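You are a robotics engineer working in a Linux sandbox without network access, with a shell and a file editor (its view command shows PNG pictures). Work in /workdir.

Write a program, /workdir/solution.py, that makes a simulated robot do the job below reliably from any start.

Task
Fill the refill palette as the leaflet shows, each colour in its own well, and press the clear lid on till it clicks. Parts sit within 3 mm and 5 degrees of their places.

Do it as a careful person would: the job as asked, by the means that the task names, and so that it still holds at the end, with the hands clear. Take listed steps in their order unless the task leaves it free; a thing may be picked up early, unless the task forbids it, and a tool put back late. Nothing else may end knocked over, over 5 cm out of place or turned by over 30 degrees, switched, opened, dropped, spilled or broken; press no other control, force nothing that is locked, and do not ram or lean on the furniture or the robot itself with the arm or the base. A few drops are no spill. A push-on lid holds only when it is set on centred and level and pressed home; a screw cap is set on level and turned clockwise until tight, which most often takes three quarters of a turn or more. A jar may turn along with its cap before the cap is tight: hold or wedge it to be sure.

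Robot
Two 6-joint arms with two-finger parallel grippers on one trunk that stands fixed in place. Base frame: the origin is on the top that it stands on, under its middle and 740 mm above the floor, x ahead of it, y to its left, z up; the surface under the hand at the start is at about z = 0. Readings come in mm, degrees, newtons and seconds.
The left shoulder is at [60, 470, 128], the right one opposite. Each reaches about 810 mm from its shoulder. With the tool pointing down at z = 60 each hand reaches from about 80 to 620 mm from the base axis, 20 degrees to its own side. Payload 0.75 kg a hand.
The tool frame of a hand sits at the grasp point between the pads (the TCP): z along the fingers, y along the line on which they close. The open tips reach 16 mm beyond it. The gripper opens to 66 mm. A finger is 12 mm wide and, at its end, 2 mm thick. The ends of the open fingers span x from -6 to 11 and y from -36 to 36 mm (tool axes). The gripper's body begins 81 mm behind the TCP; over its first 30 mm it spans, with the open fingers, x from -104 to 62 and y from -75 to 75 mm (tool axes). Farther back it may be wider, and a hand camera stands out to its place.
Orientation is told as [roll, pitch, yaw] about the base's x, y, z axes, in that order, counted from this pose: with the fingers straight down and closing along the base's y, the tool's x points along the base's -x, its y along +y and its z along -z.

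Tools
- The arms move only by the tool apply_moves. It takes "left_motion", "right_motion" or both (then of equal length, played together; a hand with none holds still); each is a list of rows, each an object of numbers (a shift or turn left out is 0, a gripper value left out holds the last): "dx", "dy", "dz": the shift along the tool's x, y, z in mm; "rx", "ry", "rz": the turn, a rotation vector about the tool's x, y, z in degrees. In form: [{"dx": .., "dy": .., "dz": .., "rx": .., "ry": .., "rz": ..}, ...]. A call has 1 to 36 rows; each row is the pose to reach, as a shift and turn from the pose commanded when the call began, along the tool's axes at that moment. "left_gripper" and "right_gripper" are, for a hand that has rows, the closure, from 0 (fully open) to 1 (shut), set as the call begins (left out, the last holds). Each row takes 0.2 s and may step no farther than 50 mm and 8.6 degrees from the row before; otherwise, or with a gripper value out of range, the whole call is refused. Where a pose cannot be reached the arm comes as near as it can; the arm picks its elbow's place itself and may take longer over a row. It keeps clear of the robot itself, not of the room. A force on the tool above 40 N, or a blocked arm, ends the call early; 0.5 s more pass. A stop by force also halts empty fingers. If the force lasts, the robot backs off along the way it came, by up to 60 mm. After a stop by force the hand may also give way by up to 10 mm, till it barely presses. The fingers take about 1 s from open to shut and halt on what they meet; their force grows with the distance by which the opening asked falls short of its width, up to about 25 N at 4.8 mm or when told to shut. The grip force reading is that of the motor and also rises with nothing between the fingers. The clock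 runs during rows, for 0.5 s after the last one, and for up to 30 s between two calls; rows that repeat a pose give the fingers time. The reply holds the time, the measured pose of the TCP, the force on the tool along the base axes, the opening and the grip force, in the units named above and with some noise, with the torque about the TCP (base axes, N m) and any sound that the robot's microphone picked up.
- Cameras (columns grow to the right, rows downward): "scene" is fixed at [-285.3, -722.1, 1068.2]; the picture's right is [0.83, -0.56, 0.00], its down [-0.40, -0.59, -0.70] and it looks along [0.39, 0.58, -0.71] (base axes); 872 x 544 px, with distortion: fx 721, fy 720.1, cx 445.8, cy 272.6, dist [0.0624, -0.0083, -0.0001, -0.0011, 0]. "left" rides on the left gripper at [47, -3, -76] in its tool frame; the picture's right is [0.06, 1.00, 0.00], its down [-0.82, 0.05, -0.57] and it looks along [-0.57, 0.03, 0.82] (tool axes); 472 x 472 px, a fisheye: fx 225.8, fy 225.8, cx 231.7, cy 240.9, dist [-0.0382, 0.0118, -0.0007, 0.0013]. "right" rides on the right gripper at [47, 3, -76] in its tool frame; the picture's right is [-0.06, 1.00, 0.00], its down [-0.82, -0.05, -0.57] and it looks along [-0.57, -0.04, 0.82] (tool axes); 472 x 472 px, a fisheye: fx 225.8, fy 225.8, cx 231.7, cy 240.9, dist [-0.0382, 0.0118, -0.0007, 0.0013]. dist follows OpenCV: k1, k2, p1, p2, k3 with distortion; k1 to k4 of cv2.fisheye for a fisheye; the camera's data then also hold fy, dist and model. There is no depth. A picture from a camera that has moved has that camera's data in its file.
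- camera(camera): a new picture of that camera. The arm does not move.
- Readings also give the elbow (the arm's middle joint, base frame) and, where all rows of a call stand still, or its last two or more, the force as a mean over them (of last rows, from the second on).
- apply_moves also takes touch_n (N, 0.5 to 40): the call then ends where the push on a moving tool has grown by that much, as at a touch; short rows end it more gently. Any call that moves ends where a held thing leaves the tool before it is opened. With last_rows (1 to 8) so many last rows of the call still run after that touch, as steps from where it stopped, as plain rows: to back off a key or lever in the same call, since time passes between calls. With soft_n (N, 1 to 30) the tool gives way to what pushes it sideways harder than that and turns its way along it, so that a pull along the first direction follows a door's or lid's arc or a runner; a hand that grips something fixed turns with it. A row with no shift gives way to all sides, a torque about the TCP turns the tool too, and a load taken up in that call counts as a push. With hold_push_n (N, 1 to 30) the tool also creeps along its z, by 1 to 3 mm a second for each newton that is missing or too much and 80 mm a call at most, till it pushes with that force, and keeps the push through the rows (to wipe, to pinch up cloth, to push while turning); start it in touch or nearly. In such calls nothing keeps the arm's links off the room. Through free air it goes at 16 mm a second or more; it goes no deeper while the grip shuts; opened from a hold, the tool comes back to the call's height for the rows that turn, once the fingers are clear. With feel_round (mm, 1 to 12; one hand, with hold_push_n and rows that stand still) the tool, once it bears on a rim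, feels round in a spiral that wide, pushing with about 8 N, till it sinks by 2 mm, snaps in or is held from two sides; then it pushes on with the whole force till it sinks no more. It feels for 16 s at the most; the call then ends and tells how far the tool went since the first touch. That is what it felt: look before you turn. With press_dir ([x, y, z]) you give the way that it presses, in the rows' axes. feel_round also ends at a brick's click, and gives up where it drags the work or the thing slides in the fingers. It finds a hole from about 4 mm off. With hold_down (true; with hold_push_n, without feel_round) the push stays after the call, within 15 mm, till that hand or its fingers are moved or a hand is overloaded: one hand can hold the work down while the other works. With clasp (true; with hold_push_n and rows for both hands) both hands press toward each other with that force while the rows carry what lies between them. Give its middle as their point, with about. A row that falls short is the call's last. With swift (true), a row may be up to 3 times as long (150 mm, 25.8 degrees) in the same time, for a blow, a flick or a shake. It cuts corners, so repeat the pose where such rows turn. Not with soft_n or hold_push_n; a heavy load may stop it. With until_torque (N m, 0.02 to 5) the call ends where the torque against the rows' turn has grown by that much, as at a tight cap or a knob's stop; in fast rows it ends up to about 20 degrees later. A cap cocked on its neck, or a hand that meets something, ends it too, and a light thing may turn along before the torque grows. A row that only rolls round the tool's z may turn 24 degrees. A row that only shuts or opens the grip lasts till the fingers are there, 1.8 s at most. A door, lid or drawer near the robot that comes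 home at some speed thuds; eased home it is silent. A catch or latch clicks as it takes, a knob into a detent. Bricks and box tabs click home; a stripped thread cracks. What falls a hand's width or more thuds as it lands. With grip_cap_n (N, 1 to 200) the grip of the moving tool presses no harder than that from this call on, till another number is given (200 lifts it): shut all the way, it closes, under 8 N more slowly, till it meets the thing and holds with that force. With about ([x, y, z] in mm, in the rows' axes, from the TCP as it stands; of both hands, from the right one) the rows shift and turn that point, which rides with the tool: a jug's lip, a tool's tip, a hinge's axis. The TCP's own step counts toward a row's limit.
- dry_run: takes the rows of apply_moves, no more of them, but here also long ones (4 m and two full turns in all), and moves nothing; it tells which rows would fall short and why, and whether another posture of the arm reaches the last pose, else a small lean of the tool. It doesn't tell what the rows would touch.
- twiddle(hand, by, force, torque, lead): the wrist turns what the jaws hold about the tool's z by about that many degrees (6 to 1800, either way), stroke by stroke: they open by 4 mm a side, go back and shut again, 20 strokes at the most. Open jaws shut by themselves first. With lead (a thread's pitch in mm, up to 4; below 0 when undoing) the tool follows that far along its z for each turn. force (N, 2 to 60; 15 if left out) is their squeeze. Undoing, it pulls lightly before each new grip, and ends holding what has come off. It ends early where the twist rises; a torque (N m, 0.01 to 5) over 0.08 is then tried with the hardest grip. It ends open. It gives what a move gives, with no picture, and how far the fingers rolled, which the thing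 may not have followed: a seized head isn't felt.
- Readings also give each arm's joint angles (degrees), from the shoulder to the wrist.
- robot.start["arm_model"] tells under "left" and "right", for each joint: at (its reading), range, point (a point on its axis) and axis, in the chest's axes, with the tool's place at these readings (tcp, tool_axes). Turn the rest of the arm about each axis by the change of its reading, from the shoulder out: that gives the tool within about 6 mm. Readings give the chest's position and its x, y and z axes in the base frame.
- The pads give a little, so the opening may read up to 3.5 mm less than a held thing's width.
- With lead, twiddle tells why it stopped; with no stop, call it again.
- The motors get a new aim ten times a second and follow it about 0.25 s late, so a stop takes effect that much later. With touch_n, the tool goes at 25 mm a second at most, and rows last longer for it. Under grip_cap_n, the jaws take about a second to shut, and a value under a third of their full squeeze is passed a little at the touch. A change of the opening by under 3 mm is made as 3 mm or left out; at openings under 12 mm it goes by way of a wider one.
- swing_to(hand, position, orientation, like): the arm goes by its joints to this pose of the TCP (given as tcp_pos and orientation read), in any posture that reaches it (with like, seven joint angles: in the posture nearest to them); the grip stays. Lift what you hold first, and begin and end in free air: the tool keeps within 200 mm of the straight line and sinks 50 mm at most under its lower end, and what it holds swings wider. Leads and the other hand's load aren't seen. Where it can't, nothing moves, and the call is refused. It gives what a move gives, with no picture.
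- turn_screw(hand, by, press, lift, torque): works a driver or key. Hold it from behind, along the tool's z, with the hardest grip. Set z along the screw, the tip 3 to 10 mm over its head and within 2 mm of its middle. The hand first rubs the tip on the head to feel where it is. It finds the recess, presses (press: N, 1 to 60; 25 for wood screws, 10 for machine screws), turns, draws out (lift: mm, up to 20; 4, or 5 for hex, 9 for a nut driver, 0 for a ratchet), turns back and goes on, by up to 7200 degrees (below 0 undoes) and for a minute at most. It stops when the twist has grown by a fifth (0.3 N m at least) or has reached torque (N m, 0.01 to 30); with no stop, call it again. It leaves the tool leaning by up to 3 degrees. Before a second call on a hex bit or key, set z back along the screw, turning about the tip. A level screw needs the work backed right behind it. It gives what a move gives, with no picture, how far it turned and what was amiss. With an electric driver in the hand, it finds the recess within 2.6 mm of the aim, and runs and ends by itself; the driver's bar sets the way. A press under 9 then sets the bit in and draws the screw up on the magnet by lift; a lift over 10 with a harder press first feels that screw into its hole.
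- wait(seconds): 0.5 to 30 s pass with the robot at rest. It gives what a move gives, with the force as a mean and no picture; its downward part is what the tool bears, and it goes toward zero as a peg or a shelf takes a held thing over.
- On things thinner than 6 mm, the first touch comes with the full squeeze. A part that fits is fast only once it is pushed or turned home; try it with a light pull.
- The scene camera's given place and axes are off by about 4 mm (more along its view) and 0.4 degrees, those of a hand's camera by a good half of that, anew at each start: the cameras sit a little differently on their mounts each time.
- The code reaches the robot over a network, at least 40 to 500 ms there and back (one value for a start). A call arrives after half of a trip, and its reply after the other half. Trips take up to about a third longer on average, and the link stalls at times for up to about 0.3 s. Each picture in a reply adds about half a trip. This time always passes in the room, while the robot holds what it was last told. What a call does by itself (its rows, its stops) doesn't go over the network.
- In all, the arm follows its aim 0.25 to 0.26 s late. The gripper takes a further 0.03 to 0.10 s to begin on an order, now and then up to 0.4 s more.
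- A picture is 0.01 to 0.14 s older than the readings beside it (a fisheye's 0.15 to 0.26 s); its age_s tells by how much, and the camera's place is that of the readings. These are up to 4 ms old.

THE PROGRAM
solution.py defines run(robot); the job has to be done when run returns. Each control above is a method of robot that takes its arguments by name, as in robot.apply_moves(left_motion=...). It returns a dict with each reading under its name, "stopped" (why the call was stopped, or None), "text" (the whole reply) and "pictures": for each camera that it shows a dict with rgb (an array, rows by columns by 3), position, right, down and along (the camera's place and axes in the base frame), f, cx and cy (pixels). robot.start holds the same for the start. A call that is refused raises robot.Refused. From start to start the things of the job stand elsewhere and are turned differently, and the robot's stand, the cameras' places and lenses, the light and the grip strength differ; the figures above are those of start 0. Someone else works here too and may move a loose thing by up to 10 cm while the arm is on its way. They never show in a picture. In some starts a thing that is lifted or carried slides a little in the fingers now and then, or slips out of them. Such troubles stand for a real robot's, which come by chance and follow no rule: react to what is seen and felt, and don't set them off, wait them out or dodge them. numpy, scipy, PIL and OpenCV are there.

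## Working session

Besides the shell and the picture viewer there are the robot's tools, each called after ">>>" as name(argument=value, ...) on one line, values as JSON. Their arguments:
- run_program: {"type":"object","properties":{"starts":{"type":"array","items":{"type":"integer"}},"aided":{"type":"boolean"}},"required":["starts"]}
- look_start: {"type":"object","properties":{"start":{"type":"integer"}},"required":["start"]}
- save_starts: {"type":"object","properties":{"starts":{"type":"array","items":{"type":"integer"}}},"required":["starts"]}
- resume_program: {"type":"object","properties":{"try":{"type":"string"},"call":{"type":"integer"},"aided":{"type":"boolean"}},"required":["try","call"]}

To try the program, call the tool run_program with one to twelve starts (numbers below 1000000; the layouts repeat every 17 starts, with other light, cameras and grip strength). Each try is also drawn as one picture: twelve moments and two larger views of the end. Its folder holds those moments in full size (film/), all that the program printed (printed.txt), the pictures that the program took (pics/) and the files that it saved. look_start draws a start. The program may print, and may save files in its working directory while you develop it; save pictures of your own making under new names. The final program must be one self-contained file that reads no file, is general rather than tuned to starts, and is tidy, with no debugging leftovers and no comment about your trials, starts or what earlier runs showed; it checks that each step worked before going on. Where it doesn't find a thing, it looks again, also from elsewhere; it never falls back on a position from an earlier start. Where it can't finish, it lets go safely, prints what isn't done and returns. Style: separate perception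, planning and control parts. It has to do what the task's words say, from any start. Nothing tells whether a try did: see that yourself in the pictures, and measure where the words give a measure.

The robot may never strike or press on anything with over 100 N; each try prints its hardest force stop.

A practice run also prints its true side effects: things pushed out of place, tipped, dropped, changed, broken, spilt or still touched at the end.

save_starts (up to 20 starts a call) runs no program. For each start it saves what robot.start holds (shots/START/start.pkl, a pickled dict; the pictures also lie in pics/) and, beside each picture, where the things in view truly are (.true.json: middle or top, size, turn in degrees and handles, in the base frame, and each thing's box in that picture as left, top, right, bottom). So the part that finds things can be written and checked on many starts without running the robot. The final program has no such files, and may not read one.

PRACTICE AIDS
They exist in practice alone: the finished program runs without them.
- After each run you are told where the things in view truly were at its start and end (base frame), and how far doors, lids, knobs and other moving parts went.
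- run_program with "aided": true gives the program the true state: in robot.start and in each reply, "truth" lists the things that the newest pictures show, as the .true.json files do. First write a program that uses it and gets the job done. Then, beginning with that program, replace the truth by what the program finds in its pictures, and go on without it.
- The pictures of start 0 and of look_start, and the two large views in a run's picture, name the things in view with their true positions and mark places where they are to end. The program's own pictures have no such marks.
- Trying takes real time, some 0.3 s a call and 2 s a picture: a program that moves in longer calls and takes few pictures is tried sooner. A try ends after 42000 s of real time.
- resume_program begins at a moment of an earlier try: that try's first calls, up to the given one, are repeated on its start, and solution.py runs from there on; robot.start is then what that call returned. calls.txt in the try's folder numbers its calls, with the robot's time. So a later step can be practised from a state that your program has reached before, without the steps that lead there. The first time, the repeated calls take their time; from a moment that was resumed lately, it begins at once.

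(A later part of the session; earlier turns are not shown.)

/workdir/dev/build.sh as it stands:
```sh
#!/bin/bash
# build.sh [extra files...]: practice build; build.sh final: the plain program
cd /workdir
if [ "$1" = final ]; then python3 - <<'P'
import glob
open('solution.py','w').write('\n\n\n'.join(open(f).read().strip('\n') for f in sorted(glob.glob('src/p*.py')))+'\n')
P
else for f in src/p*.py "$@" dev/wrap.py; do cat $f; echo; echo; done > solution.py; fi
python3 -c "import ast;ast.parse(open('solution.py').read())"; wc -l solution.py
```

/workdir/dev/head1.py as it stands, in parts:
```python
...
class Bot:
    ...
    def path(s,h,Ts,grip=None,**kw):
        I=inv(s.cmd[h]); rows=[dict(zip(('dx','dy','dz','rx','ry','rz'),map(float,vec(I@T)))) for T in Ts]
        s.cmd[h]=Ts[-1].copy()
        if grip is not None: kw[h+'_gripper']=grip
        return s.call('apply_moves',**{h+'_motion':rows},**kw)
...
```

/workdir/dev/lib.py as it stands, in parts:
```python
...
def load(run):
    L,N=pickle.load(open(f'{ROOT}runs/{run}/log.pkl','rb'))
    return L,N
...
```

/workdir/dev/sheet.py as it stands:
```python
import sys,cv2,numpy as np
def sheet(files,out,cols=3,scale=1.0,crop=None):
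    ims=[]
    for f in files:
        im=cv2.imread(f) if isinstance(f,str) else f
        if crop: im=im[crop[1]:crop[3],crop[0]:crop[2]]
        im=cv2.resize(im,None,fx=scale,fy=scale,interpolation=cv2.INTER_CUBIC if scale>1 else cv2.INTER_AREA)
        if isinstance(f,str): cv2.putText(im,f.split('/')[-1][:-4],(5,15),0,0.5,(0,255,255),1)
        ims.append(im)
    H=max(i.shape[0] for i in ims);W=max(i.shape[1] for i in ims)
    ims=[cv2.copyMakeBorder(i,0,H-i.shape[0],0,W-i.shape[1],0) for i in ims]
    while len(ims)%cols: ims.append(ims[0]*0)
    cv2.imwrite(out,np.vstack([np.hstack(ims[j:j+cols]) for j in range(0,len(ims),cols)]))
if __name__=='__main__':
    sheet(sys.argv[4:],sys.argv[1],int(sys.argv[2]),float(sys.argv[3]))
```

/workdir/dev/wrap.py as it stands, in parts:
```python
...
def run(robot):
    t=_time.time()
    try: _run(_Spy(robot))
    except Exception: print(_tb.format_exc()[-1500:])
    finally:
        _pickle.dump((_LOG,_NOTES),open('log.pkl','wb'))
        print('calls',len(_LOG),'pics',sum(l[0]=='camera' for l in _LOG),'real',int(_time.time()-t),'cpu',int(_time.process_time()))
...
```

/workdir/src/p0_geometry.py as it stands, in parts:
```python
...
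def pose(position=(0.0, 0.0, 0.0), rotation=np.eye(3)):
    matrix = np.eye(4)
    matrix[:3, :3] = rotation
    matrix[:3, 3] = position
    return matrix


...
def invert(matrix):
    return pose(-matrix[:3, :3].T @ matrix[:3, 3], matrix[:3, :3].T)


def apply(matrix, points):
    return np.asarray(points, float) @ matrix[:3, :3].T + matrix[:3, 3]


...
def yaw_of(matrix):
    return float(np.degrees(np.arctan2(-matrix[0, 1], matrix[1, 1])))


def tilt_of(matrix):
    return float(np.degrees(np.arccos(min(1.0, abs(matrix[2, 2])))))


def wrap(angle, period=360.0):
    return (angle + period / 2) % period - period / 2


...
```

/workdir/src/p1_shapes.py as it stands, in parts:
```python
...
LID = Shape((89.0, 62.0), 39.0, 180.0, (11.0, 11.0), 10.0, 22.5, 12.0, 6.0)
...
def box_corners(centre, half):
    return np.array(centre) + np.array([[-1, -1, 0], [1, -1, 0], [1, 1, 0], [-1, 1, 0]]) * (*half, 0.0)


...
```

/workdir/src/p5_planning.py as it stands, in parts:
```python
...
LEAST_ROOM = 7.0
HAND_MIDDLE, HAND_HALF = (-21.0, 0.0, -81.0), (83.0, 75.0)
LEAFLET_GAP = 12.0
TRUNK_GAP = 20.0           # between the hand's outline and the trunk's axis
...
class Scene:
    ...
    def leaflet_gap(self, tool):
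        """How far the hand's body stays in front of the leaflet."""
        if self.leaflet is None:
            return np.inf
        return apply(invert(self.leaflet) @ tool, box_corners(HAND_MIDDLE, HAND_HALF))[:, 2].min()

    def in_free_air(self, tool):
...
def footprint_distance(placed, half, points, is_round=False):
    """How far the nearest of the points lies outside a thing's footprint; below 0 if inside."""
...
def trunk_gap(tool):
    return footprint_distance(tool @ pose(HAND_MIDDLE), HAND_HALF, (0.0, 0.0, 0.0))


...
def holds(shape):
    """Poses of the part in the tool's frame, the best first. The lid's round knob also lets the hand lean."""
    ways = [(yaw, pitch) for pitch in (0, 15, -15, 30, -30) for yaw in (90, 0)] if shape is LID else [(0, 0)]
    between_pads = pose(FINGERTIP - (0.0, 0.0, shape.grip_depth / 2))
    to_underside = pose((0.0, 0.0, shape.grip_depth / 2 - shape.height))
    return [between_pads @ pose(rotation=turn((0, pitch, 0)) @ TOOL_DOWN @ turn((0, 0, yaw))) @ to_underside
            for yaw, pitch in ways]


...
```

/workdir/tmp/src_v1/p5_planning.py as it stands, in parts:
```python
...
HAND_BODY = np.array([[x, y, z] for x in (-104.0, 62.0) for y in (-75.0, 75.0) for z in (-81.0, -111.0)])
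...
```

View /tmp/a.png

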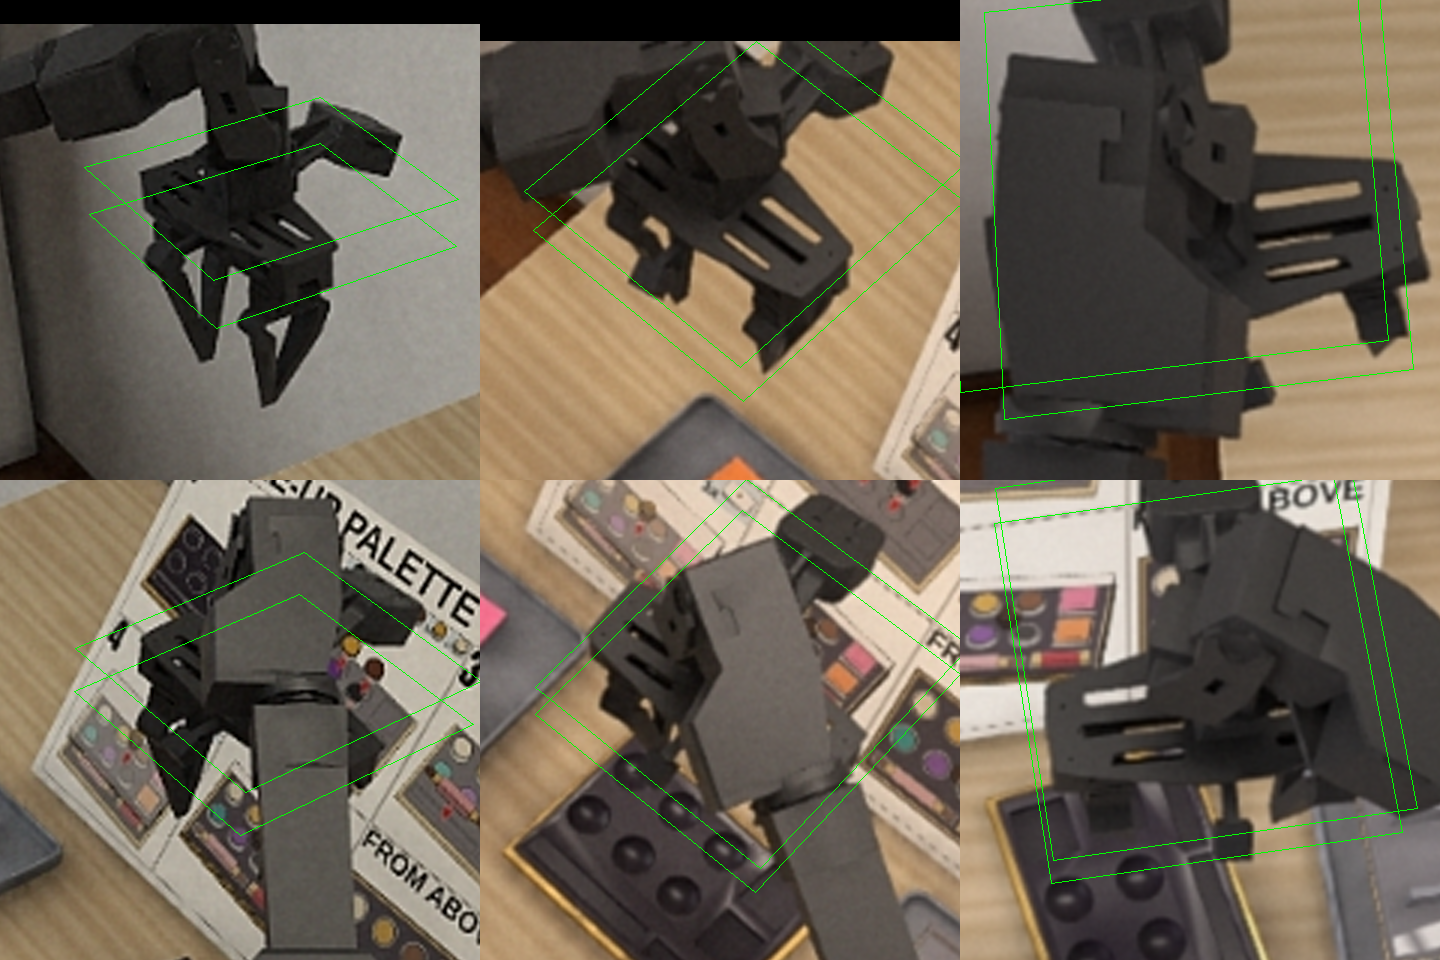

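```bash
cd /workdir && python3 - <<'E'
import re
p='src/p5_planning.py';s=open(p).read()
s=s.replace('''HAND_MIDDLE, HAND_HALF = (-21.0, 0.0, -81.0), (83.0, 75.0)
''','''HAND_BODY = (((-21.0, 0.0, -81.0), (83.0, 28.0)), ((0.0, 0.0, -81.0), (28.0, 75.0)))    # middles and half sizes
''')
s=s.replace('''        return apply(invert(self.leaflet) @ tool, box_corners(HAND_MIDDLE, HAND_HALF))[:, 2].min()
''','''        return min(apply(invert(self.leaflet) @ tool, box_corners(*box))[:, 2].min() for box in HAND_BODY)
''')
s=s.replace('''    return footprint_distance(tool @ pose(HAND_MIDDLE), HAND_HALF, (0.0, 0.0, 0.0))
''','''    return min(footprint_distance(tool @ pose(middle), half, (0.0, 0.0, 0.0)) for middle, half in HAND_BODY)
''')
s=s.replace('''    ways = [(yaw, pitch) for pitch in (0, 15, -15, 30, -30) for yaw in (90, 0)] if shape is LID else [(0, 0)]
''','''    ways = [(yaw, pitch) for yaw in (90, 0) for pitch in (0, 15, -15, 30, -30)] if shape is LID else [(0, 0)]
''')
open(p,'w').write(s)
E
sed -i 's/^for r in (.012_start1.*/for r in ():/' dev/x10.py; python3 dev/x10.py
```

```text
0 ['brus:left trunk 64', 'lip :right trunk 278', 'lid:right pitch 0 yaw -90 room 32 turn 83'] 3s [2, 2]
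1 ['brus:right trunk 126', 'lip :right trunk 239', 'lid:right pitch 0 yaw -90 room 29 turn 14'] 3s [1, 2]
2 ['brus:left trunk 59', 'lip :right trunk 192', 'lid:right pitch 0 yaw -90 room 17 turn -62'] 3s [2, 2]
3 ['brus:right trunk 124', 'lip :relay-right', 'lid:right pitch 0 yaw -90 room 23 turn -14'] 3s [1, 2]
4 ['brus:right trunk 105', 'lip :right trunk 280', 'lid:right pitch 0 yaw -90 room 26 turn 17'] 3s [2, 2]
5 ['brus:right trunk 89', 'lip :right trunk 160', 'lid:right pitch 0 yaw -90 room 28 turn -80'] 3s [2, 2]
6 ['brus:left trunk 63', 'lip :right trunk 260', 'lid:right pitch 14 yaw -90 room 17 turn -6'] 3s [2, 2]
7 ['brus:relay-right', 'lip :right trunk 132', 'lid:right pitch 0 yaw -90 room 25 turn -19'] 3s [2, 2]
8 ['brus:right trunk 150', 'lip :right trunk 112', 'lid:right pitch 0 yaw -90 room 28 turn 1'] 3s [1, 2]
9 ['brus:relay-right', 'lip :right trunk 274', 'lid:right pitch 14 yaw -90 room 22 turn -4'] 3s [1, 2]
10 ['brus:right trunk 57', 'lip :right trunk 276', 'lid:right pitch 0 yaw -90 room 25 turn 56'] 3s [1, 2]
11 ['brus:left trunk 55', 'lip :relay-right', 'lid:right pitch 0 yaw -90 room 17 turn -12'] 3s [2, 2]
12 ['brus:right trunk 109', 'lip :relay-right', 'lid:right pitch 0 yaw -90 room 25 turn -7'] 3s [2, 2]
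13 ['brus:relay-right', 'lip :relay-right', 'lid:right pitch 14 yaw -90 room 29 turn 84'] 3s [2, 2]
14 ['brus:right trunk 231', 'lip :right trunk 46', 'lid:right pitch 0 yaw -90 room 26 turn -4'] 3s [1, 2]
15 ['brus:right trunk 143', 'lip :right trunk 282', 'lid:right pitch 0 yaw -90 room 27 turn 12'] 3s [1, 2]
16 ['brus:relay-right', 'lip :right trunk 43', 'lid:right pitch 0 yaw -90 room 18 turn -6'] 3s [0, 2]
```

```bash
cd /workdir && dev/build.sh
```

```text
1848 solution.py
```

>>> run_program(starts=[0,1])

```text
start 0: the program ran to its end; ended at 844 s after 598 calls; force stops 0; side effects: none; picture: runs/015_start0/film.png
truly, at the start (base frame, mm): refill palette middle [299.0, -2.0, 7.0], turned -6.0 degrees; cream eyeshadow refill middle [134.0, 176.0, 6.0], turned 171.0 degrees; gold eyeshadow refill middle [283.0, 213.0, 10.0], turned -90.0 degrees; brown eyeshadow refill middle [283.0, 357.0, 10.0], turned -90.0 degrees; teal eyeshadow refill middle [117.0, 225.0, 6.0], turned 18.0 degrees; purple eyeshadow refill middle [229.0, 357.0, 10.0], turned -90.0 degrees; black eyeshadow refill middle [283.0, 309.0, 10.0], turned -90.0 degrees; pink blusher refill middle [342.0, 245.0, 10.0], turned -86.0 degrees; orange blusher refill middle [342.0, 325.0, 10.0], turned -95.0 degrees; double-ended brush middle [93.0, -104.0, 6.0], turned 38.0 degrees; mini lip gloss middle [214.0, -268.0, 10.0], turned -84.0 degrees; clear palette lid middle [314.0, -208.0, 28.0], turned -89.0 degrees; palette leaflet middle [515.0, 60.0, 133.0], turned -90.0 degrees; lid tray middle [284.0, -208.0, 13.0], turned -89.0 degrees; blue eyeshadow refill middle [283.0, 261.0, 10.0], turned -90.0 degrees; green eyeshadow refill middle [229.0, 309.0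, 10.0], turned -90.0 degrees
truly, at the end (base frame, mm): refill palette middle [313.0, -209.0, 31.0], turned -94.0 degrees; cream eyeshadow refill middle [352.0, -146.0, 38.0], turned -42.0 degrees; gold eyeshadow refill middle [350.0, -186.0, 38.0], turned 176.0 degrees; brown eyeshadow refill middle [348.0, -226.0, 38.0], turned 137.0 degrees; teal eyeshadow refill middle [309.0, -144.0, 38.0], turned 43.0 degrees; purple eyeshadow refill middle [307.0, -184.0, 38.0], turned -163.0 degrees; black eyeshadow refill middle [305.0, -223.0, 38.0], turned -63.0 degrees; pink blusher refill middle [345.0, -270.0, 38.0], turned -94.0 degrees; orange blusher refill middle [302.0, -267.0, 38.0], turned 177.0 degrees; double-ended brush middle [270.0, -177.0, 40.0], turned 86.0 degrees; mini lip gloss middle [266.0, -258.0, 40.0], turned -94.0 degrees; clear palette lid middle [313.0, -209.0, 51.0], turned -94.0 degrees; blue plug middle [351.0, -536.0, 5.0], turned -90.0 degrees; lit mirror middle [475.0, -542.0, 105.0], turned -90.0 degrees; blue lead middle [246.0, -570.0, 2.0]; blue plug middle [349.0, -604.0, 5.0], turned -90.0 degrees
Setback with the lip gloss: it doesn't lie flat in its well.
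Setback with the lip gloss: it doesn't lie flat in its well.
Setback with the lip gloss: it doesn't go in.
Not done: the palette can't be found.
calls 599 pics 153 real 979 cpu 51

start 1: the program ran to its end; ended at 660 s after 479 calls; force stops 0; side effects: none; picture: runs/015_start1/film.png
truly, at the start (base frame, mm): refill palette middle [252.0, 33.0, 7.0], turned -76.0 degrees; cream eyeshadow refill middle [66.0, 191.0, 6.0], turned 16.0 degrees; gold eyeshadow refill middle [283.0, 217.0, 10.0], turned -94.0 degrees; brown eyeshadow refill middle [293.0, 361.0, 10.0], turned -94.0 degrees; teal eyeshadow refill middle [83.0, 315.0, 6.0], turned -10.0 degrees; purple eyeshadow refill middle [239.0, 364.0, 10.0], turned -94.0 degrees; black eyeshadow refill middle [289.0, 313.0, 10.0], turned -94.0 degrees; pink blusher refill middle [344.0, 245.0, 10.0], turned -90.0 degrees; orange blusher refill middle [349.0, 325.0, 10.0], turned -99.0 degrees; double-ended brush middle [121.0, -162.0, 6.0], turned 6.0 degrees; mini lip gloss middle [208.0, -226.0, 10.0], turned -3.0 degrees; clear palette lid middle [310.0, -210.0, 28.0], turned -90.0 degrees; palette leaflet middle [520.0, 62.0, 133.0], turned -88.0 degrees; lid tray middle [280.0, -210.0, 13.0], turned -90.0 degrees; green eyeshadow refill middle [236.0, 317.0, 10.0], turned -94.0 degrees; refill tray middle [290.0, 289.0, 7.0], turned -94.0 degrees
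truly, at the end (base frame, mm): refill palette middle [252.0, 34.0, 7.0], turned -76.0 degrees; cream eyeshadow refill middle [271.0, 106.0, 14.0], turned 160.0 degrees; gold eyeshadow refill middle [280.0, 67.0, 14.0], turned -91.0 degrees; brown eyeshadow refill middle [290.0, 28.0, 14.0], turned -150.0 degrees; teal eyeshadow refill middle [229.0, 95.0, 14.0], turned 74.0 degrees; purple eyeshadow refill middle [239.0, 56.0, 14.0], turned -29.0 degrees; black eyeshadow refill middle [248.0, 18.0, 14.0], turned -30.0 degrees; pink blusher refill middle [301.0, -15.0, 14.0], turned 14.0 degrees; orange blusher refill middle [259.0, -25.0, 14.0], turned -76.0 degrees; double-ended brush middle [202.0, 54.0, 16.0], turned 104.0 degrees; mini lip gloss middle [222.0, -27.0, 16.0], turned -76.0 degrees; clear palette lid middle [252.0, 34.0, 27.0], turned -76.0 degrees; blue plug middle [350.0, -536.0, 5.0], turned -90.0 degrees; lit mirror middle [475.0, -542.0, 105.0], turned -90.0 degrees; blue plug middle [349.0, -604.0, 5.0], turned -90.0 degrees; blue lead middle [246.0, -570.0, 2.0]
The palette is filled and its lid is on.
calls 480 pics 117 real 747 cpu 34
```

```bash
cd /workdir && cat > dev/sm.py <<'E'
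"""sm.py run [from to] [-v]: the notes of a practice run."""
import sys;sys.path.insert(0,'/workdir/dev')
from lib import *
def P(T): return 'None' if T is None else '(%.1f %.1f %.1f y%.1f t%.1f)'%(*T[:3,3],yaw_of(T),tilt_of(T))
def F(f): return 'None' if f is None else P(f['pose'])+' n%d s%.2f'%(f['count'],f['support'])
def line(L,i,tag,d):
    t=L[i][2].get('time_s',0)
    if tag=='track_part': s=d['part']+' '+P(d['guess'])+' -> '+F(d['fit'])
    elif tag=='search_part': s=d['part']+' floor %.0f '%d['floor']+F(d['fit'])
    elif tag=='follow_palette': s=F(d['fit'])
    elif tag in('crossing','resting_pose'): s=P(d['pose'])
    elif tag=='look': s=d['hand']+' '+P(d['tool'])+' op %.1f'%d['opening']
    elif tag=='sink': s='left %.1f at %s calls %d'%(d['left'],d['at'],d['calls'])
    elif tag=='settle': s='calls %d'%d['calls']
    elif tag=='press': s='click %s %s calls %d'%(d['click'],P(d['tool']),d['calls'])
    elif tag=='calibrate': s='%s off %s lift %.1f n %d pal %s'%(d['hand'],d['off'],d['lift'],d['n'],P(d['pal']))
    elif tag=='survey': s='pal %s lid %s read %d missing %s'%(P(d['pal']),P(d['lid']),d['read'],[k for k,v in d['hints'].items() if v is None])
    elif tag=='pick_up': s='%s %s held %s op %.1f calls %d'%(d['part'],d['hand'],P(d['held']),d['opening'],d['calls'])
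    elif tag=='line_up': s='%s held %s calls %d'%(P(d['target']),P(d['held']),d['calls'])
    elif tag=='check_seated': s='off %s yaw %.1f'%((d['seat'][:3,3]-d['well'][:3,3]),wrap(yaw_of(d['seat']),90))
    else: s=str({k:(P(v) if isinstance(v,np.ndarray) and v.shape==(4,4) else v) for k,v in d.items()})
    return '%4d %5.0f %s %s'%(i,t,tag,s)
if __name__=='__main__':
    a=[x for x in sys.argv[1:] if x[0]!='-'];L,N=load(a[0]);lo,hi=(int(a[1]),int(a[2])) if len(a)>2 else (0,1e9)
    quiet=() if '-v' in sys.argv else ('track_part','search_part','look','follow_palette','resting_pose','find_camera')+(('settle','sink','line_up','crossing','pick_up') if '-q' in sys.argv else ())
    for i,tag,d in N:
        if lo<=i<=hi and tag not in quiet: print(line(L,i,tag,d))
E
python3 dev/sm.py 015_start0
```

```text
   5     0 survey pal (301.0 -0.4 0.0 y-5.9 t0.0) lid (319.0 -205.8 8.0 y91.8 t0.0) read 10 missing ['lip gloss']
  14     0 calibrate right off [-1.09 -0.28 -0.23  4.24 -0.45 -6.81] lift -0.0 n 4 pal (300.1 3.4 0.0 y-6.4 t0.0)
  24     0 calibrate left off [-1.04 -0.11  0.18  3.07 -0.81  3.86] lift 0.4 n 4 pal (301.5 -5.7 0.0 y-6.2 t0.0)
  24     0 put_in_place {'part': 'cream eyeshadow'}
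  28     0 crossing (136.0 171.4 -0.2 y-80.0 t0.0)
  30    76 settle calls 1
  31    77 sink left -0.0 at [135.43 172.26   6.84] calls 1
  34    81 pick_up cream eyeshadow left held (2.7 0.1 24.4 y-0.1 t0.3) op 24.4 calls 10
  38    90 settle calls 1
  39     0 settle calls 0
  39     0 line_up (240.8 36.6 8.3 y153.9 t0.2) held (2.6 -0.5 24.3 y-0.1 t0.3) calls 5
  41    93 sink left 0.4 at [240.43  37.12  11.25] calls 2
  46    99 sink left 0.8 at [240.66  37.71   8.15] calls 5
  51     0 crossing (-65.2 36.2 7.7 y160.0 t0.1)
  51     0 check_seated off [-0.17  0.2   0.  ] yaw -20.0
  51     0 put_in_place {'part': 'gold eyeshadow'}
  55     0 crossing (285.6 209.2 3.4 y160.0 t0.1)
  59   115 settle calls 3
  60   116 sink left -2.7 at [285.34 208.94   8.03] calls 1
  63   120 pick_up gold eyeshadow left held (3.3 0.1 21.7 y0.1 t0.3) op 24.4 calls 12
  68   127 settle calls 2
  69     0 settle calls 0
  69     0 line_up (280.6 32.1 8.2 y153.9 t0.3) held (3.5 0.3 21.7 y0.1 t0.3) calls 6
  73   132 sink left 1.0 at [280.72  32.9   11.79] calls 4
  76   136 sink left 2.5 at [280.91  32.56   9.78] calls 3
  81     0 crossing (-24.7 36.1 7.1 y159.7 t0.2)
  81     0 check_seated off [0.26 0.09 0.  ] yaw -20.3
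  81     0 put_in_place {'part': 'brown eyeshadow'}
  86     0 crossing (285.3 354.0 2.5 y120.0 t0.1)
  88   162 settle calls 1
  89   164 sink left -0.9 at [285.79 353.42   9.3 ] calls 1
  92   167 pick_up brown eyeshadow left held (3.1 0.3 23.5 y0.1 t0.2) op 24.6 calls 11
  96   175 settle calls 1
  97     0 settle calls 0
  97     0 line_up (319.6 28.4 8.1 y74.0 t0.1) held (2.3 -0.1 23.5 y0.1 t0.2) calls 5
  98   176 sink left -0.1 at [319.87  29.08  10.53] calls 1
 102   182 sink left 0.8 at [319.66  28.94   7.92] calls 4
 107     0 crossing (14.7 36.3 7.9 y80.4 t0.1)
 107     0 check_seated off [-0.28  0.35  0.  ] yaw -9.6
 107     0 put_in_place {'part': 'teal eyeshadow'}
 111     0 crossing (118.9 219.9 0.4 y60.0 t0.1)
 113   195 settle calls 1
 114   196 sink left -1.1 at [118.15 219.88   6.08] calls 1
 117   200 pick_up teal eyeshadow left held (3.0 -0.1 23.3 y-0.2 t0.3) op 24.6 calls 10
 122   215 settle calls 1
 125   218 settle calls 2
 125   218 line_up (236.0 -5.4 7.9 y173.8 t0.0) held (3.6 -0.0 23.3 y-0.2 t0.3) calls 8
 129   223 sink left 1.2 at [236.36  -5.09  11.63] calls 4
 132   227 sink left 2.9 at [236.78  -5.31   9.8 ] calls 3
 137     0 crossing (-64.9 -6.9 7.9 y179.9 t0.1)
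 137     0 check_seated off [0.08 0.11 0.  ] yaw -0.1
 137     0 put_in_place {'part': 'purple eyeshadow'}
 141     0 crossing (231.3 353.6 3.2 y180.0 t0.1)
 143   241 settle calls 1
 144   242 sink left -2.0 at [230.61 354.12   8.64] calls 1
 147   246 pick_up purple eyeshadow left held (4.1 0.5 22.4 y-0.1 t0.3) op 24.4 calls 10
 153   257 settle calls 3
 157   261 settle calls 3
 157   261 line_up (275.8 -10.2 8.2 y-166.0 t0.1) held (3.9 0.1 22.4 y-0.1 t0.3) calls 10
 163   269 sink left 4.6 at [277.63 -11.45  15.29] calls 6
 168   275 settle calls 1
 173   280 settle calls 4
 173   280 line_up (275.7 -10.2 8.2 y-165.9 t0.2) held (3.4 0.2 23.5 y-0.1 t0.3) calls 9
 175   283 sink left 0.0 at [275.68  -9.61  10.75] calls 2
 179   288 sink left 0.7 at [276.08 -10.06   7.96] calls 4
 184     0 crossing (-24.9 -7.0 7.7 y-159.8 t0.2)
 184     0 check_seated off [ 0.12 -0.05  0.  ] yaw 20.2
 184     0 put_in_place {'part': 'black eyeshadow'}
 188     0 crossing (285.6 305.9 3.5 y-160.0 t0.1)
 190   302 settle calls 1
 191   304 sink left -1.1 at [286.41 305.99   9.64] calls 1
 194   307 pick_up black eyeshadow left held (2.5 0.1 23.3 y0.1 t0.2) op 24.4 calls 10
 198   316 settle calls 1
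 199     0 settle calls 0
 199     0 line_up (315.0 -14.1 8.0 y-46.1 t0.1) held (2.7 0.1 23.3 y0.1 t0.2) calls 5
 200   318 sink left -0.7 at [314.65 -13.3    9.81] calls 1
 203   322 sink left 1.6 at [314.79 -13.02   8.61] calls 3
 208     0 crossing (15.0 -6.5 7.6 y-39.9 t0.1)
 208     0 check_seated off [0.04 0.51 0.  ] yaw -39.9
 208     0 put_in_place {'part': 'pink blusher'}
 212     0 crossing (344.4 241.3 1.4 y-84.9 t0.2)
 214   336 settle calls 1
 215   337 sink left -0.2 at [343.45 242.69   9.56] calls 1
 218   341 pick_up pink blusher left held (2.1 0.1 24.2 y0.2 t0.1) op 31.0 calls 10
 227   354 settle calls 6
 228     0 settle calls 0
 228     0 line_up (363.5 24.4 8.0 y-6.0 t0.1) held (1.9 -0.0 24.2 y-0.1 t0.1) calls 10
 231   359 sink left 1.5 at [363.07  24.68  11.94] calls 3
 236   365 sink left 0.4 at [363.68  24.74   7.37] calls 5
 241     0 crossing (59.0 36.2 7.4 y-0.2 t0.1)
 241     0 check_seated off [0.03 0.22 0.  ] yaw -0.2
 241     0 put_in_place {'part': 'orange blusher'}
 245     0 crossing (344.1 322.7 2.3 y-94.7 t0.0)
 247   381 settle calls 1
 248   382 sink left -1.3 at [343.83 323.69   8.92] calls 1
 251   386 pick_up orange blusher left held (2.3 -0.2 23.1 y0.3 t0.1) op 31.0 calls 10
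 255   393 settle calls 1
 257   394 settle calls 1
 257   394 line_up (359.3 -18.2 7.6 y-95.9 t0.1) held (3.2 0.0 23.1 y0.6 t0.1) calls 6
 260   398 sink left 5.6 at [360.85 -21.1   15.76] calls 3
 267   406 settle calls 3
 269   407 settle calls 1
 269   407 line_up (358.9 -18.0 7.8 y-95.9 t0.1) held (1.7 -0.2 25.3 y-0.3 t0.1) calls 8
 270   408 sink left -2.3 at [358.83 -18.01   8.03] calls 1
 272   411 sink left 4.6 at [359.17 -18.26  11.43] calls 2
 277     0 crossing (58.6 -6.6 10.5 y-90.1 t0.1)
 277     0 check_seated off [-0.36  0.38  0.  ] yaw -0.1
 277     0 put_in_place {'part': 'brush'}
 281     0 crossing (95.0 -108.4 1.2 y39.5 t0.1)
 284   429 settle calls 2
 287   433 sink left -1.7 at [  94.64 -107.1     4.89] calls 3
 290   437 pick_up brush left held (3.4 -0.3 21.7 y1.5 t0.3) op 11.0 calls 13
 296   452 settle calls 2
 298   454 settle calls 1
 298   454 line_up (265.2 -45.6 9.4 y174.0 t0.1) held (3.3 0.0 21.7 y-0.0 t0.3) calls 8
 299   455 sink left 0.3 at [265.79 -45.47  10.23] calls 1
 301   457 sink left 1.7 at [266.47 -46.15  10.1 ] calls 2
 306     0 crossing (-29.9 -44.2 10.3 y-179.7 t0.0)
 306     0 check_seated off [ 1.06 -0.15  0.  ] yaw 0.3
 306     0 put_in_place {'part': 'lip gloss'}
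 326     0 crossing (215.7 -262.6 2.4 y-83.6 t0.0)
 328   514 settle calls 1
 329   516 sink left -0.3 at [ 216.07 -261.79    8.92] calls 1
 332   519 pick_up lip gloss right held (1.7 -0.1 23.1 y-0.4 t0.0) op 11.0 calls 26
 341   533 settle calls 2
 345   537 settle calls 3
 345   537 line_up (346.7 -45.8 9.5 y-6.4 t0.1) held (1.6 0.0 23.1 y1.5 t0.0) calls 13
 348   541 sink left 2.5 at [346.99 -45.64  12.46] calls 3
 353   546 settle calls 1
 354     0 settle calls 0
 354     0 line_up (346.5 -45.7 9.5 y-6.4 t0.2) held (2.2 0.1 22.1 y1.3 t0.0) calls 5
 357   550 sink left 4.5 at [347.52 -45.14  14.48] calls 3
 364   557 settle calls 3
 366   558 settle calls 1
 366   558 line_up (347.7 -45.9 9.3 y-6.4 t0.2) held (1.6 0.1 23.1 y1.3 t0.0) calls 8
 367   559 sink left 1.0 at [347.34 -45.53  10.9 ] calls 1
 370   563 sink left 1.1 at [347.15 -45.53   9.49] calls 3
 375     0 crossing (50.9 -43.6 13.0 y0.6 t0.1)
 375     0 recover {}
 376   569 put_in_place {'part': 'lip gloss'}
 380     0 crossing (345.6 -45.3 12.3 y-5.5 t0.2)
 381   574 settle calls 0
 382   576 sink left 0.4 at [345.37 -45.93  17.98] calls 1
 385   580 pick_up lip gloss right held (2.6 0.2 23.7 y0.9 t0.3) op 11.0 calls 9
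 389   584 settle calls 1
 395   590 settle calls 5
 395   590 line_up (346.6 -45.9 9.7 y-6.5 t0.2) held (2.6 -0.2 23.7 y2.6 t0.3) calls 10
 398   594 sink left 5.5 at [347.22 -44.72  15.64] calls 3
 408   605 settle calls 6
 411   608 settle calls 2
 411   608 line_up (346.6 -45.9 9.7 y-6.4 t0.1) held (1.7 0.1 25.7 y0.9 t0.3) calls 12
 412   609 sink left 0.9 at [346.53 -46.3   11.18] calls 1
 415   612 sink left 1.4 at [346.56 -46.26  10.18] calls 3
 420     0 crossing (51.2 -43.7 13.3 y0.3 t0.2)
 420     0 recover {}
 421   618 put_in_place {'part': 'lip gloss'}
 425     0 crossing (346.8 -45.7 11.2 y-5.3 t0.2)
 426   624 settle calls 0
 428   626 sink left -0.4 at [346.36 -46.05  16.72] calls 2
 431   630 pick_up lip gloss right held (3.1 0.2 23.0 y1.6 t0.6) op 11.0 calls 10
 436   636 settle calls 2
 438   637 settle calls 1
 438   637 line_up (346.3 -46.2 9.7 y-6.6 t0.1) held (3.1 -0.1 23.0 y2.6 t0.5) calls 7
 441   641 sink left 4.2 at [346.79 -46.12  14.39] calls 3
 450   650 settle calls 5
 452   652 settle calls 1
 452   652 line_up (346.2 -46.3 9.7 y-6.5 t0.1) held (2.7 -0.4 23.7 y2.3 t0.5) calls 10
 455   656 sink left 4.0 at [345.36 -46.68  14.17] calls 3
 460   660 settle calls 1
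 463   663 settle calls 2
 463   663 line_up (347.7 -46.6 9.5 y-6.5 t0.1) held (2.0 -0.3 24.2 y2.3 t0.5) calls 7
 466   666 sink left 3.2 at [347.54 -46.88  13.19] calls 3
 473   673 settle calls 3
 478   679 settle calls 4
 478   679 line_up (345.2 -46.1 9.5 y-6.6 t0.1) held (2.7 -0.4 23.9 y2.3 t0.5) calls 11
 481   682 sink left 4.1 at [344.66 -47.15  14.09] calls 3
 489   690 settle calls 4
 493   694 settle calls 3
 493   694 line_up (346.5 -45.2 9.8 y-6.6 t0.1) held (2.3 -0.3 24.4 y2.5 t0.5) calls 11
 497   699 sink left 3.4 at [345.63 -45.94  13.7 ] calls 4
 503   705 settle calls 2
 505   707 settle calls 1
 505   707 line_up (346.2 -47.3 9.7 y-6.6 t0.1) held (2.4 -0.4 24.3 y2.0 t0.5) calls 7
 508   710 sink left 3.4 at [345.96 -48.3   13.61] calls 3
 509     0 recover {}
 514   717 sink left 3.8 at [344.56 -46.5   13.92] calls 3
 516   720 put_in_place {'part': 'lip gloss'}
 520     0 crossing (344.8 -45.3 15.1 y-1.9 t0.2)
 522   727 settle calls 1
 526   732 sink left 0.7 at [343.32 -47.54  21.83] calls 4
 529   736 pick_up lip gloss right held (1.8 0.1 24.1 y-0.5 t0.3) op 11.0 calls 13
 535   743 settle calls 3
 538   745 settle calls 2
 538   745 line_up (346.3 -46.3 9.7 y-6.6 t0.2) held (2.2 -0.0 24.1 y0.5 t0.3) calls 9
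 541   749 sink left 1.6 at [346.03 -46.5   11.74] calls 3
 544   752 sink left 2.4 at [345.92 -45.99  11.04] calls 3
 549     0 crossing (52.1 -43.8 9.9 y-0.5 t0.2)
 549     0 check_seated off [0.12 0.24 0.  ] yaw -0.5
 551     0 put_in_place {'part': 'clear lid'}
 558   773 settle calls 2
 559   774 sink left -1.4 at [ 315.9  -202.97   34.84] calls 1
 562   778 pick_up clear lid right held (2.5 0.2 43.1 y-90.1 t0.5) op 21.2 calls 11
 566   786 settle calls 1
 566   786 line_up (299.6 3.2 8.3 y173.5 t0.0) held (1.6 -0.1 45.9 y-90.7 t0.4) calls 4
 569   790 sink left 5.5 at [299.81   3.91  14.79] calls 3
 575   797 press click True (300.2 5.2 59.3 y82.3 t1.1) calls 6
 591     0 recover {}
 595   838 sink left 22.8 at [ 317.18 -203.75   31.07] calls 2
```

View /workdir/runs/015_start0/film.png

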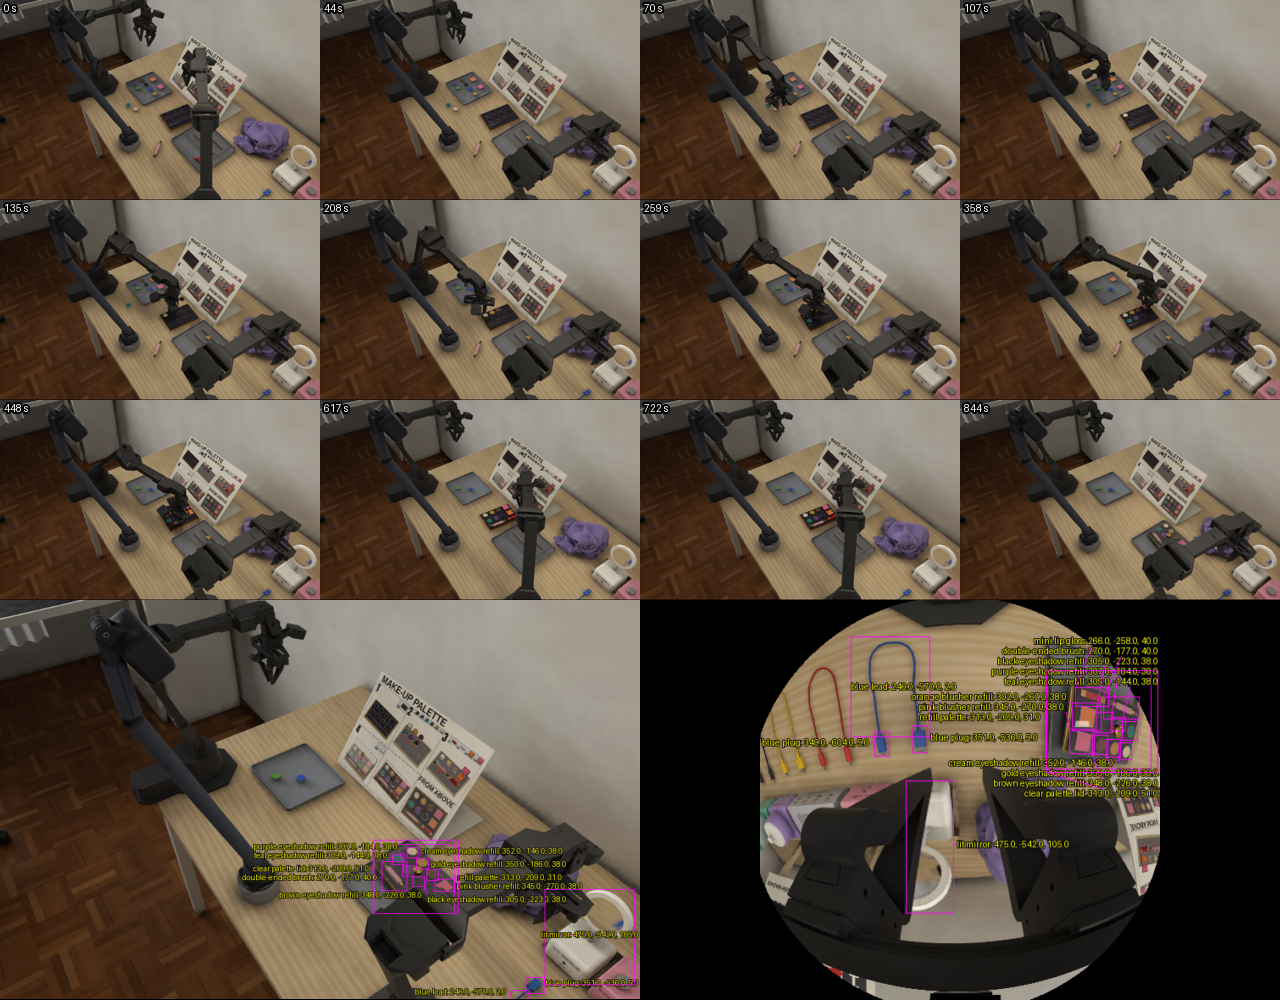

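```bash
cd /workdir && python3 dev/sm.py 015_start0 306 376 -v | grep -v "search_part.*None" | cut -c1-170; python3 dev/sm.py 015_start0 549 580 -v | grep -v "search_part.*None"| cut -c1-170
```

```text
 306     0 look left (213.9 -42.5 81.2 y173.5 t0.3) op 18.0
 306     0 follow_palette (300.8 -4.7 -0.0 y-6.0 t0.0) n224 s0.87
 306     0 track_part brush (266.5 -46.2 10.1 y173.9 t0.0) -> (266.4 -45.3 9.3 y174.2 t0.0) n104 s0.95
 306     0 crossing (-29.9 -44.2 10.3 y-179.7 t0.0)
 306     0 check_seated off [ 1.06 -0.15  0.  ] yaw 0.3
 306     0 put_in_place {'part': 'lip gloss'}
 309     0 look left (199.5 169.7 126.4 y-0.1 t0.3) op 18.0
 309     0 track_part lip gloss (262.1 -39.2 11.0 y-0.0 t0.0) -> None
 311     0 look left (320.1 221.1 124.4 y-0.1 t0.2) op 18.0
 311     0 track_part lip gloss (366.0 37.1 11.0 y170.0 t0.0) -> None
 311     0 track_part lip gloss (378.0 22.1 11.0 y90.0 t0.0) -> None
 311     0 track_part lip gloss (364.5 10.1 11.0 y-0.0 t0.0) -> None
 311     0 track_part lip gloss (352.5 25.1 11.0 y80.0 t0.0) -> None
 313     0 look left (318.4 17.9 123.9 y-0.2 t0.1) op 18.0
 315     0 look left (178.1 -1.2 126.8 y-0.1 t0.2) op 18.0
 315     0 track_part lip gloss (348.5 16.3 11.0 y90.0 t0.0) -> None
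 317     0 look left (210.9 329.2 125.6 y-0.2 t0.4) op 18.0
 319     0 look left (260.7 200.7 122.9 y-89.9 t0.4) op 18.0
 322     0 look right (199.7 -170.4 122.9 y-0.2 t0.6) op 66.1
 322     0 track_part lip gloss (215.3 -265.2 4.0 y100.0 t0.0) -> (213.6 -261.0 7.1 y96.1 t0.1) n58 s0.71
 322     0 search_part lip gloss floor 4 (213.6 -261.0 7.1 y96.1 t0.1) n58 s0.71
 324     0 look right (221.1 -311.6 73.8 y-83.9 t0.6) op 22.3
 324     0 track_part lip gloss (215.7 -263.1 4.0 y90.0 t0.0) -> (215.9 -262.6 6.3 y96.0 t0.0) n73 s0.89
 324     0 search_part lip gloss floor 4 (215.9 -262.6 6.3 y96.0 t0.0) n73 s0.89
 326     0 look right (215.9 -265.4 42.9 y-84.0 t0.2) op 22.3
 326     0 track_part lip gloss (215.8 -262.6 4.0 y-84.0 t0.0) -> (215.6 -261.9 4.1 y-83.6 t0.0) n67 s0.82
 326     0 crossing (215.7 -262.6 2.4 y-83.6 t0.0)
 326     0 resting_pose (215.6 -262.3 3.2 y-83.6 t0.0)
 328   514 settle calls 1
 329   516 sink left -0.3 at [ 216.07 -261.79    8.92] calls 1
 331     0 look right (216.4 -264.8 26.4 y-83.5 t0.1) op 11.0
 331     0 track_part lip gloss (216.1 -262.2 3.3 y-83.6 t0.1) -> (216.1 -262.3 4.8 y-83.1 t0.8) n35 s0.65
 332   519 pick_up lip gloss right held (1.7 -0.1 23.1 y-0.4 t0.0) op 11.0 calls 26
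 334     0 look right (350.6 -52.8 62.2 y-6.3 t0.2) op 11.0
 334     0 track_part lip gloss (348.8 -52.6 39.0 y-5.9 t0.2) -> (347.4 -52.4 41.8 y-7.0 t1.0) n41 s0.76
 334     0 follow_palette (261.0 8.4 0.1 y-6.3 t0.0) n124 s0.48
 336     0 look right (310.1 -40.3 60.8 y-5.5 t0.1) op 11.0
 336     0 track_part lip gloss (308.4 -40.1 37.7 y-6.3 t0.1) -> (306.8 -39.9 40.5 y-6.0 t0.6) n37 s0.69
 336     0 follow_palette (299.7 3.7 -0.1 y-6.3 t0.2) n244 s0.87
 338     0 look right (350.4 -46.9 61.1 y-6.1 t0.2) op 11.0
 338     0 track_part lip gloss (348.6 -46.7 37.9 y-6.6 t0.2) -> (347.8 -46.8 39.8 y-6.5 t0.7) n38 s0.68
 338     0 follow_palette (300.1 4.1 -0.2 y-6.4 t0.2) n200 s0.77
 341   533 settle calls 2
 342     0 look right (348.7 -44.2 42.4 y-6.1 t1.0) op 11.0
 342     0 track_part lip gloss (347.3 -44.0 19.2 y-6.4 t1.0) -> (346.3 -43.5 21.2 y-7.6 t1.4) n33 s0.61
 342     0 follow_palette (299.9 3.8 -0.4 y-6.4 t0.1) n158 s0.74
 345   537 settle calls 3
 345   537 line_up (346.7 -45.8 9.5 y-6.4 t0.1) held (1.6 0.0 23.1 y1.5 t0.0) calls 13
 348   541 sink left 2.5 at [346.99 -45.64  12.46] calls 3
 349     0 look right (348.5 -45.8 35.6 y-5.3 t0.3) op 11.0
 349     0 track_part lip gloss (347.0 -45.6 12.5 y-6.8 t0.3) -> (346.0 -45.4 14.3 y-6.8 t0.6) n32 s0.60
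 349     0 follow_palette (299.7 3.7 -0.3 y-6.4 t0.2) n143 s0.74
 351     0 look right (348.0 -46.5 57.5 y-5.0 t0.1) op 11.0
 351     0 track_part lip gloss (345.9 -46.2 35.4 y-6.4 t0.1) -> (345.0 -46.1 36.9 y-6.4 t0.6) n41 s0.77
 351     0 follow_palette (299.5 3.5 -0.5 y-6.4 t0.1) n196 s0.80
 353   546 settle calls 1
 354     0 look right (349.7 -45.1 42.7 y-5.0 t1.0) op 11.0
 354     0 track_part lip gloss (347.7 -44.5 20.6 y-6.4 t1.0) -> (347.0 -44.4 21.9 y-6.3 t1.4) n31 s0.58
 354     0 follow_palette (299.7 3.8 -0.4 y-6.4 t0.2) n160 s0.77
 354     0 settle calls 0
 354     0 line_up (346.5 -45.7 9.5 y-6.4 t0.2) held (2.2 0.1 22.1 y1.3 t0.0) calls 5
 357   550 sink left 4.5 at [347.52 -45.14  14.48] calls 3
 358     0 look right (349.7 -45.6 36.6 y-5.2 t0.3) op 11.0
 358     0 track_part lip gloss (347.5 -45.1 14.5 y-6.5 t0.3) -> (347.4 -45.1 15.0 y-6.8 t1.0) n29 s0.55
 358     0 follow_palette (300.1 4.1 0.4 y-6.4 t0.2) n153 s0.78
 360     0 look right (349.2 -45.7 58.9 y-4.8 t0.3) op 11.0
 360     0 track_part lip gloss (347.8 -45.3 35.8 y-6.4 t0.3) -> (346.1 -45.3 38.4 y-5.8 t0.9) n42 s0.78
 360     0 follow_palette (300.0 4.4 -0.3 y-6.4 t0.2) n191 s0.77
 364   557 settle calls 3
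 365     0 look right (350.1 -44.6 41.6 y-5.2 t0.9) op 11.0
 365     0 track_part lip gloss (348.6 -44.2 18.5 y-6.2 t0.9) -> (347.5 -44.0 20.6 y-6.4 t1.3) n30 s0.57
 365     0 follow_palette (299.7 3.7 -0.5 y-6.4 t0.2) n158 s0.75
 366   558 settle calls 1
 366   558 line_up (347.7 -45.9 9.3 y-6.4 t0.2) held (1.6 0.1 23.1 y1.3 t0.0) calls 8
 367   559 sink left 1.0 at [347.34 -45.53  10.9 ] calls 1
 370   563 sink left 1.1 at [347.15 -45.53   9.49] calls 3
 373     0 look right (348.9 -45.7 52.2 y-5.4 t0.3) op 18.0
 373     0 follow_palette (299.9 3.8 0.0 y-6.3 t0.1) n181 s0.76
 373     0 track_part lip gloss (347.2 -45.5 9.5 y-6.7 t0.0) -> (345.8 -45.3 12.6 y-5.6 t0.2) n73 s0.89
 375     0 look right (395.4 -50.8 82.5 y-5.4 t0.3) op 18.0
 375     0 follow_palette (299.6 3.4 -0.2 y-6.3 t0.1) n191 s0.75
 375     0 track_part lip gloss (347.2 -45.5 9.5 y-6.7 t0.0) -> (345.5 -45.6 7.7 y-5.7 t0.0) n82 s1.00
 375     0 crossing (50.9 -43.6 13.0 y0.6 t0.1)
 375     0 recover {}
 376   569 put_in_place {'part': 'lip gloss'}
 549     0 look right (396.3 -52.0 85.2 y-6.7 t0.2) op 18.0
 549     0 follow_palette (299.4 3.6 0.2 y-6.6 t0.2) n191 s0.75
 549     0 track_part lip gloss (345.9 -46.0 11.0 y-7.0 t0.0) -> (346.2 -45.7 15.9 y-7.1 t0.0) n74 s0.90
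 549     0 crossing (52.1 -43.8 9.9 y-0.5 t0.2)
 549     0 check_seated off [0.12 0.24 0.  ] yaw -0.5
 551     0 look right (314.4 35.1 112.5 y63.5 t0.1) op 18.0
 551     0 follow_palette (299.8 3.3 0.4 y-6.4 t0.2) n322 s0.66
 551     0 track_part cream eyeshadow (239.1 46.5 8.2 y153.5 t0.2) -> (239.5 45.8 9.8 y153.5 t0.2) n48 s1.00
 551     0 track_part gold eyeshadow (279.2 41.9 8.3 y153.3 t0.2) -> (278.6 40.4 12.1 y153.3 t0.1) n38 s0.79
 551     0 track_part brown eyeshadow (318.5 37.7 8.4 y74.0 t0.2) -> (319.6 39.4 0.4 y74.0 t0.1) n48 s1.00
 551     0 track_part teal eyeshadow (234.5 3.7 8.2 y173.5 t0.2) -> (239.3 2.3 22.4 y173.5 t0.1) n48 s1.00
 551     0 track_part purple eyeshadow (274.3 -0.9 8.3 y-166.2 t0.2) -> (273.9 -1.1 14.3 y-166.2 t0.1) n32 s0.67
 551     0 track_part black eyeshadow (314.0 -4.9 8.4 y-46.4 t0.2) -> (314.8 -4.8 2.6 y-46.4 t0.2) n48 s1.00
 551     0 track_part pink blusher (362.5 32.7 8.6 y-6.6 t0.2) -> (360.4 31.5 12.6 y-6.2 t0.2) n50 s0.98
 551     0 track_part orange blusher (357.3 -9.9 8.5 y-96.5 t0.2) -> (354.5 -10.5 15.6 y-96.9 t0.2) n73 s0.96
 551     0 track_part brush (265.1 -37.3 10.3 y173.9 t0.2) -> (264.6 -37.8 7.8 y174.2 t0.3) n78 s0.71
 551     0 track_part lip gloss (346.7 -46.0 10.5 y-6.9 t0.2) -> (344.5 -44.8 15.9 y-7.4 t0.3) n59 s0.72
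 551     0 put_in_place {'part': 'clear lid'}
 553     0 look right (368.9 -203.5 100.0 y1.9 t0.4) op 32.8
 553     0 track_part clear lid (315.5 -201.8 8.0 y92.0 t0.0) -> (316.3 -202.4 8.5 y91.3 t0.0) n217 s0.58
 553     0 track_part clear lid (318.5 -170.3 8.0 y96.0 t0.0) -> None
 553     0 track_part clear lid (326.0 -254.3 8.0 y100.0 t0.0) -> None
 553     0 track_part clear lid (363.5 -66.8 8.0 y104.0 t0.0) -> None
 553     0 track_part clear lid (359.0 -93.8 8.0 y94.0 t0.0) -> None
 553     0 search_part clear lid floor 8 (316.3 -202.4 8.5 y91.3 t0.0) n217 s0.58
 555     0 look right (319.9 -202.6 68.4 y1.5 t0.2) op 32.8
 555     0 track_part clear lid (316.3 -202.4 8.5 y91.3 t0.0) -> (316.7 -202.7 9.2 y91.3 t0.3) n180 s0.68
 555     0 resting_pose (316.7 -202.7 9.2 y91.3 t0.0)
 558   773 settle calls 2
 559   774 sink left -1.4 at [ 315.9  -202.97   34.84] calls 1
 561     0 look right (318.6 -202.6 52.4 y1.1 t0.2) op 21.2
 561     0 track_part clear lid (316.3 -202.6 9.4 y91.2 t0.1) -> (315.9 -202.5 9.4 y91.3 t0.3) n175 s0.71
 562   778 pick_up clear lid right held (2.5 0.2 43.1 y-90.1 t0.5) op 21.2 calls 11
 564     0 look right (298.9 5.4 78.1 y83.7 t0.9) op 20.9
 564     0 track_part clear lid (298.4 2.2 35.1 y173.9 t0.4) -> (298.8 3.0 32.3 y174.5 t1.3) n125 s0.51
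 564     0 follow_palette (299.6 3.2 0.3 y-6.5 t0.0) n227 s0.72
 566   786 settle calls 1
 566   786 line_up (299.6 3.2 8.3 y173.5 t0.0) held (1.6 -0.1 45.9 y-90.7 t0.4) calls 4
 569   790 sink left 5.5 at [299.81   3.91  14.79] calls 3
 575   797 press click True (300.2 5.2 59.3 y82.3 t1.1) calls 6
 577     0 look right (299.2 3.3 63.4 y82.4 t1.0) op 20.9
 577     0 follow_palette (298.5 0.8 3.2 y-6.3 t0.3) n193 s0.64
 579     0 look right (297.5 2.3 68.9 y82.9 t1.0) op 20.9
 579     0 track_part clear lid (297.0 -0.1 23.0 y173.6 t1.4) -> None
 579     0 track_part clear lid (298.5 -3.1 23.0 y172.0 t0.0) -> None
 579     0 track_part clear lid (286.5 -3.1 23.0 y174.0 t0.0) -> None
 579     0 track_part clear lid (292.5 -13.6 23.0 y6.0 t0.0) -> None
 579     0 follow_palette None
```

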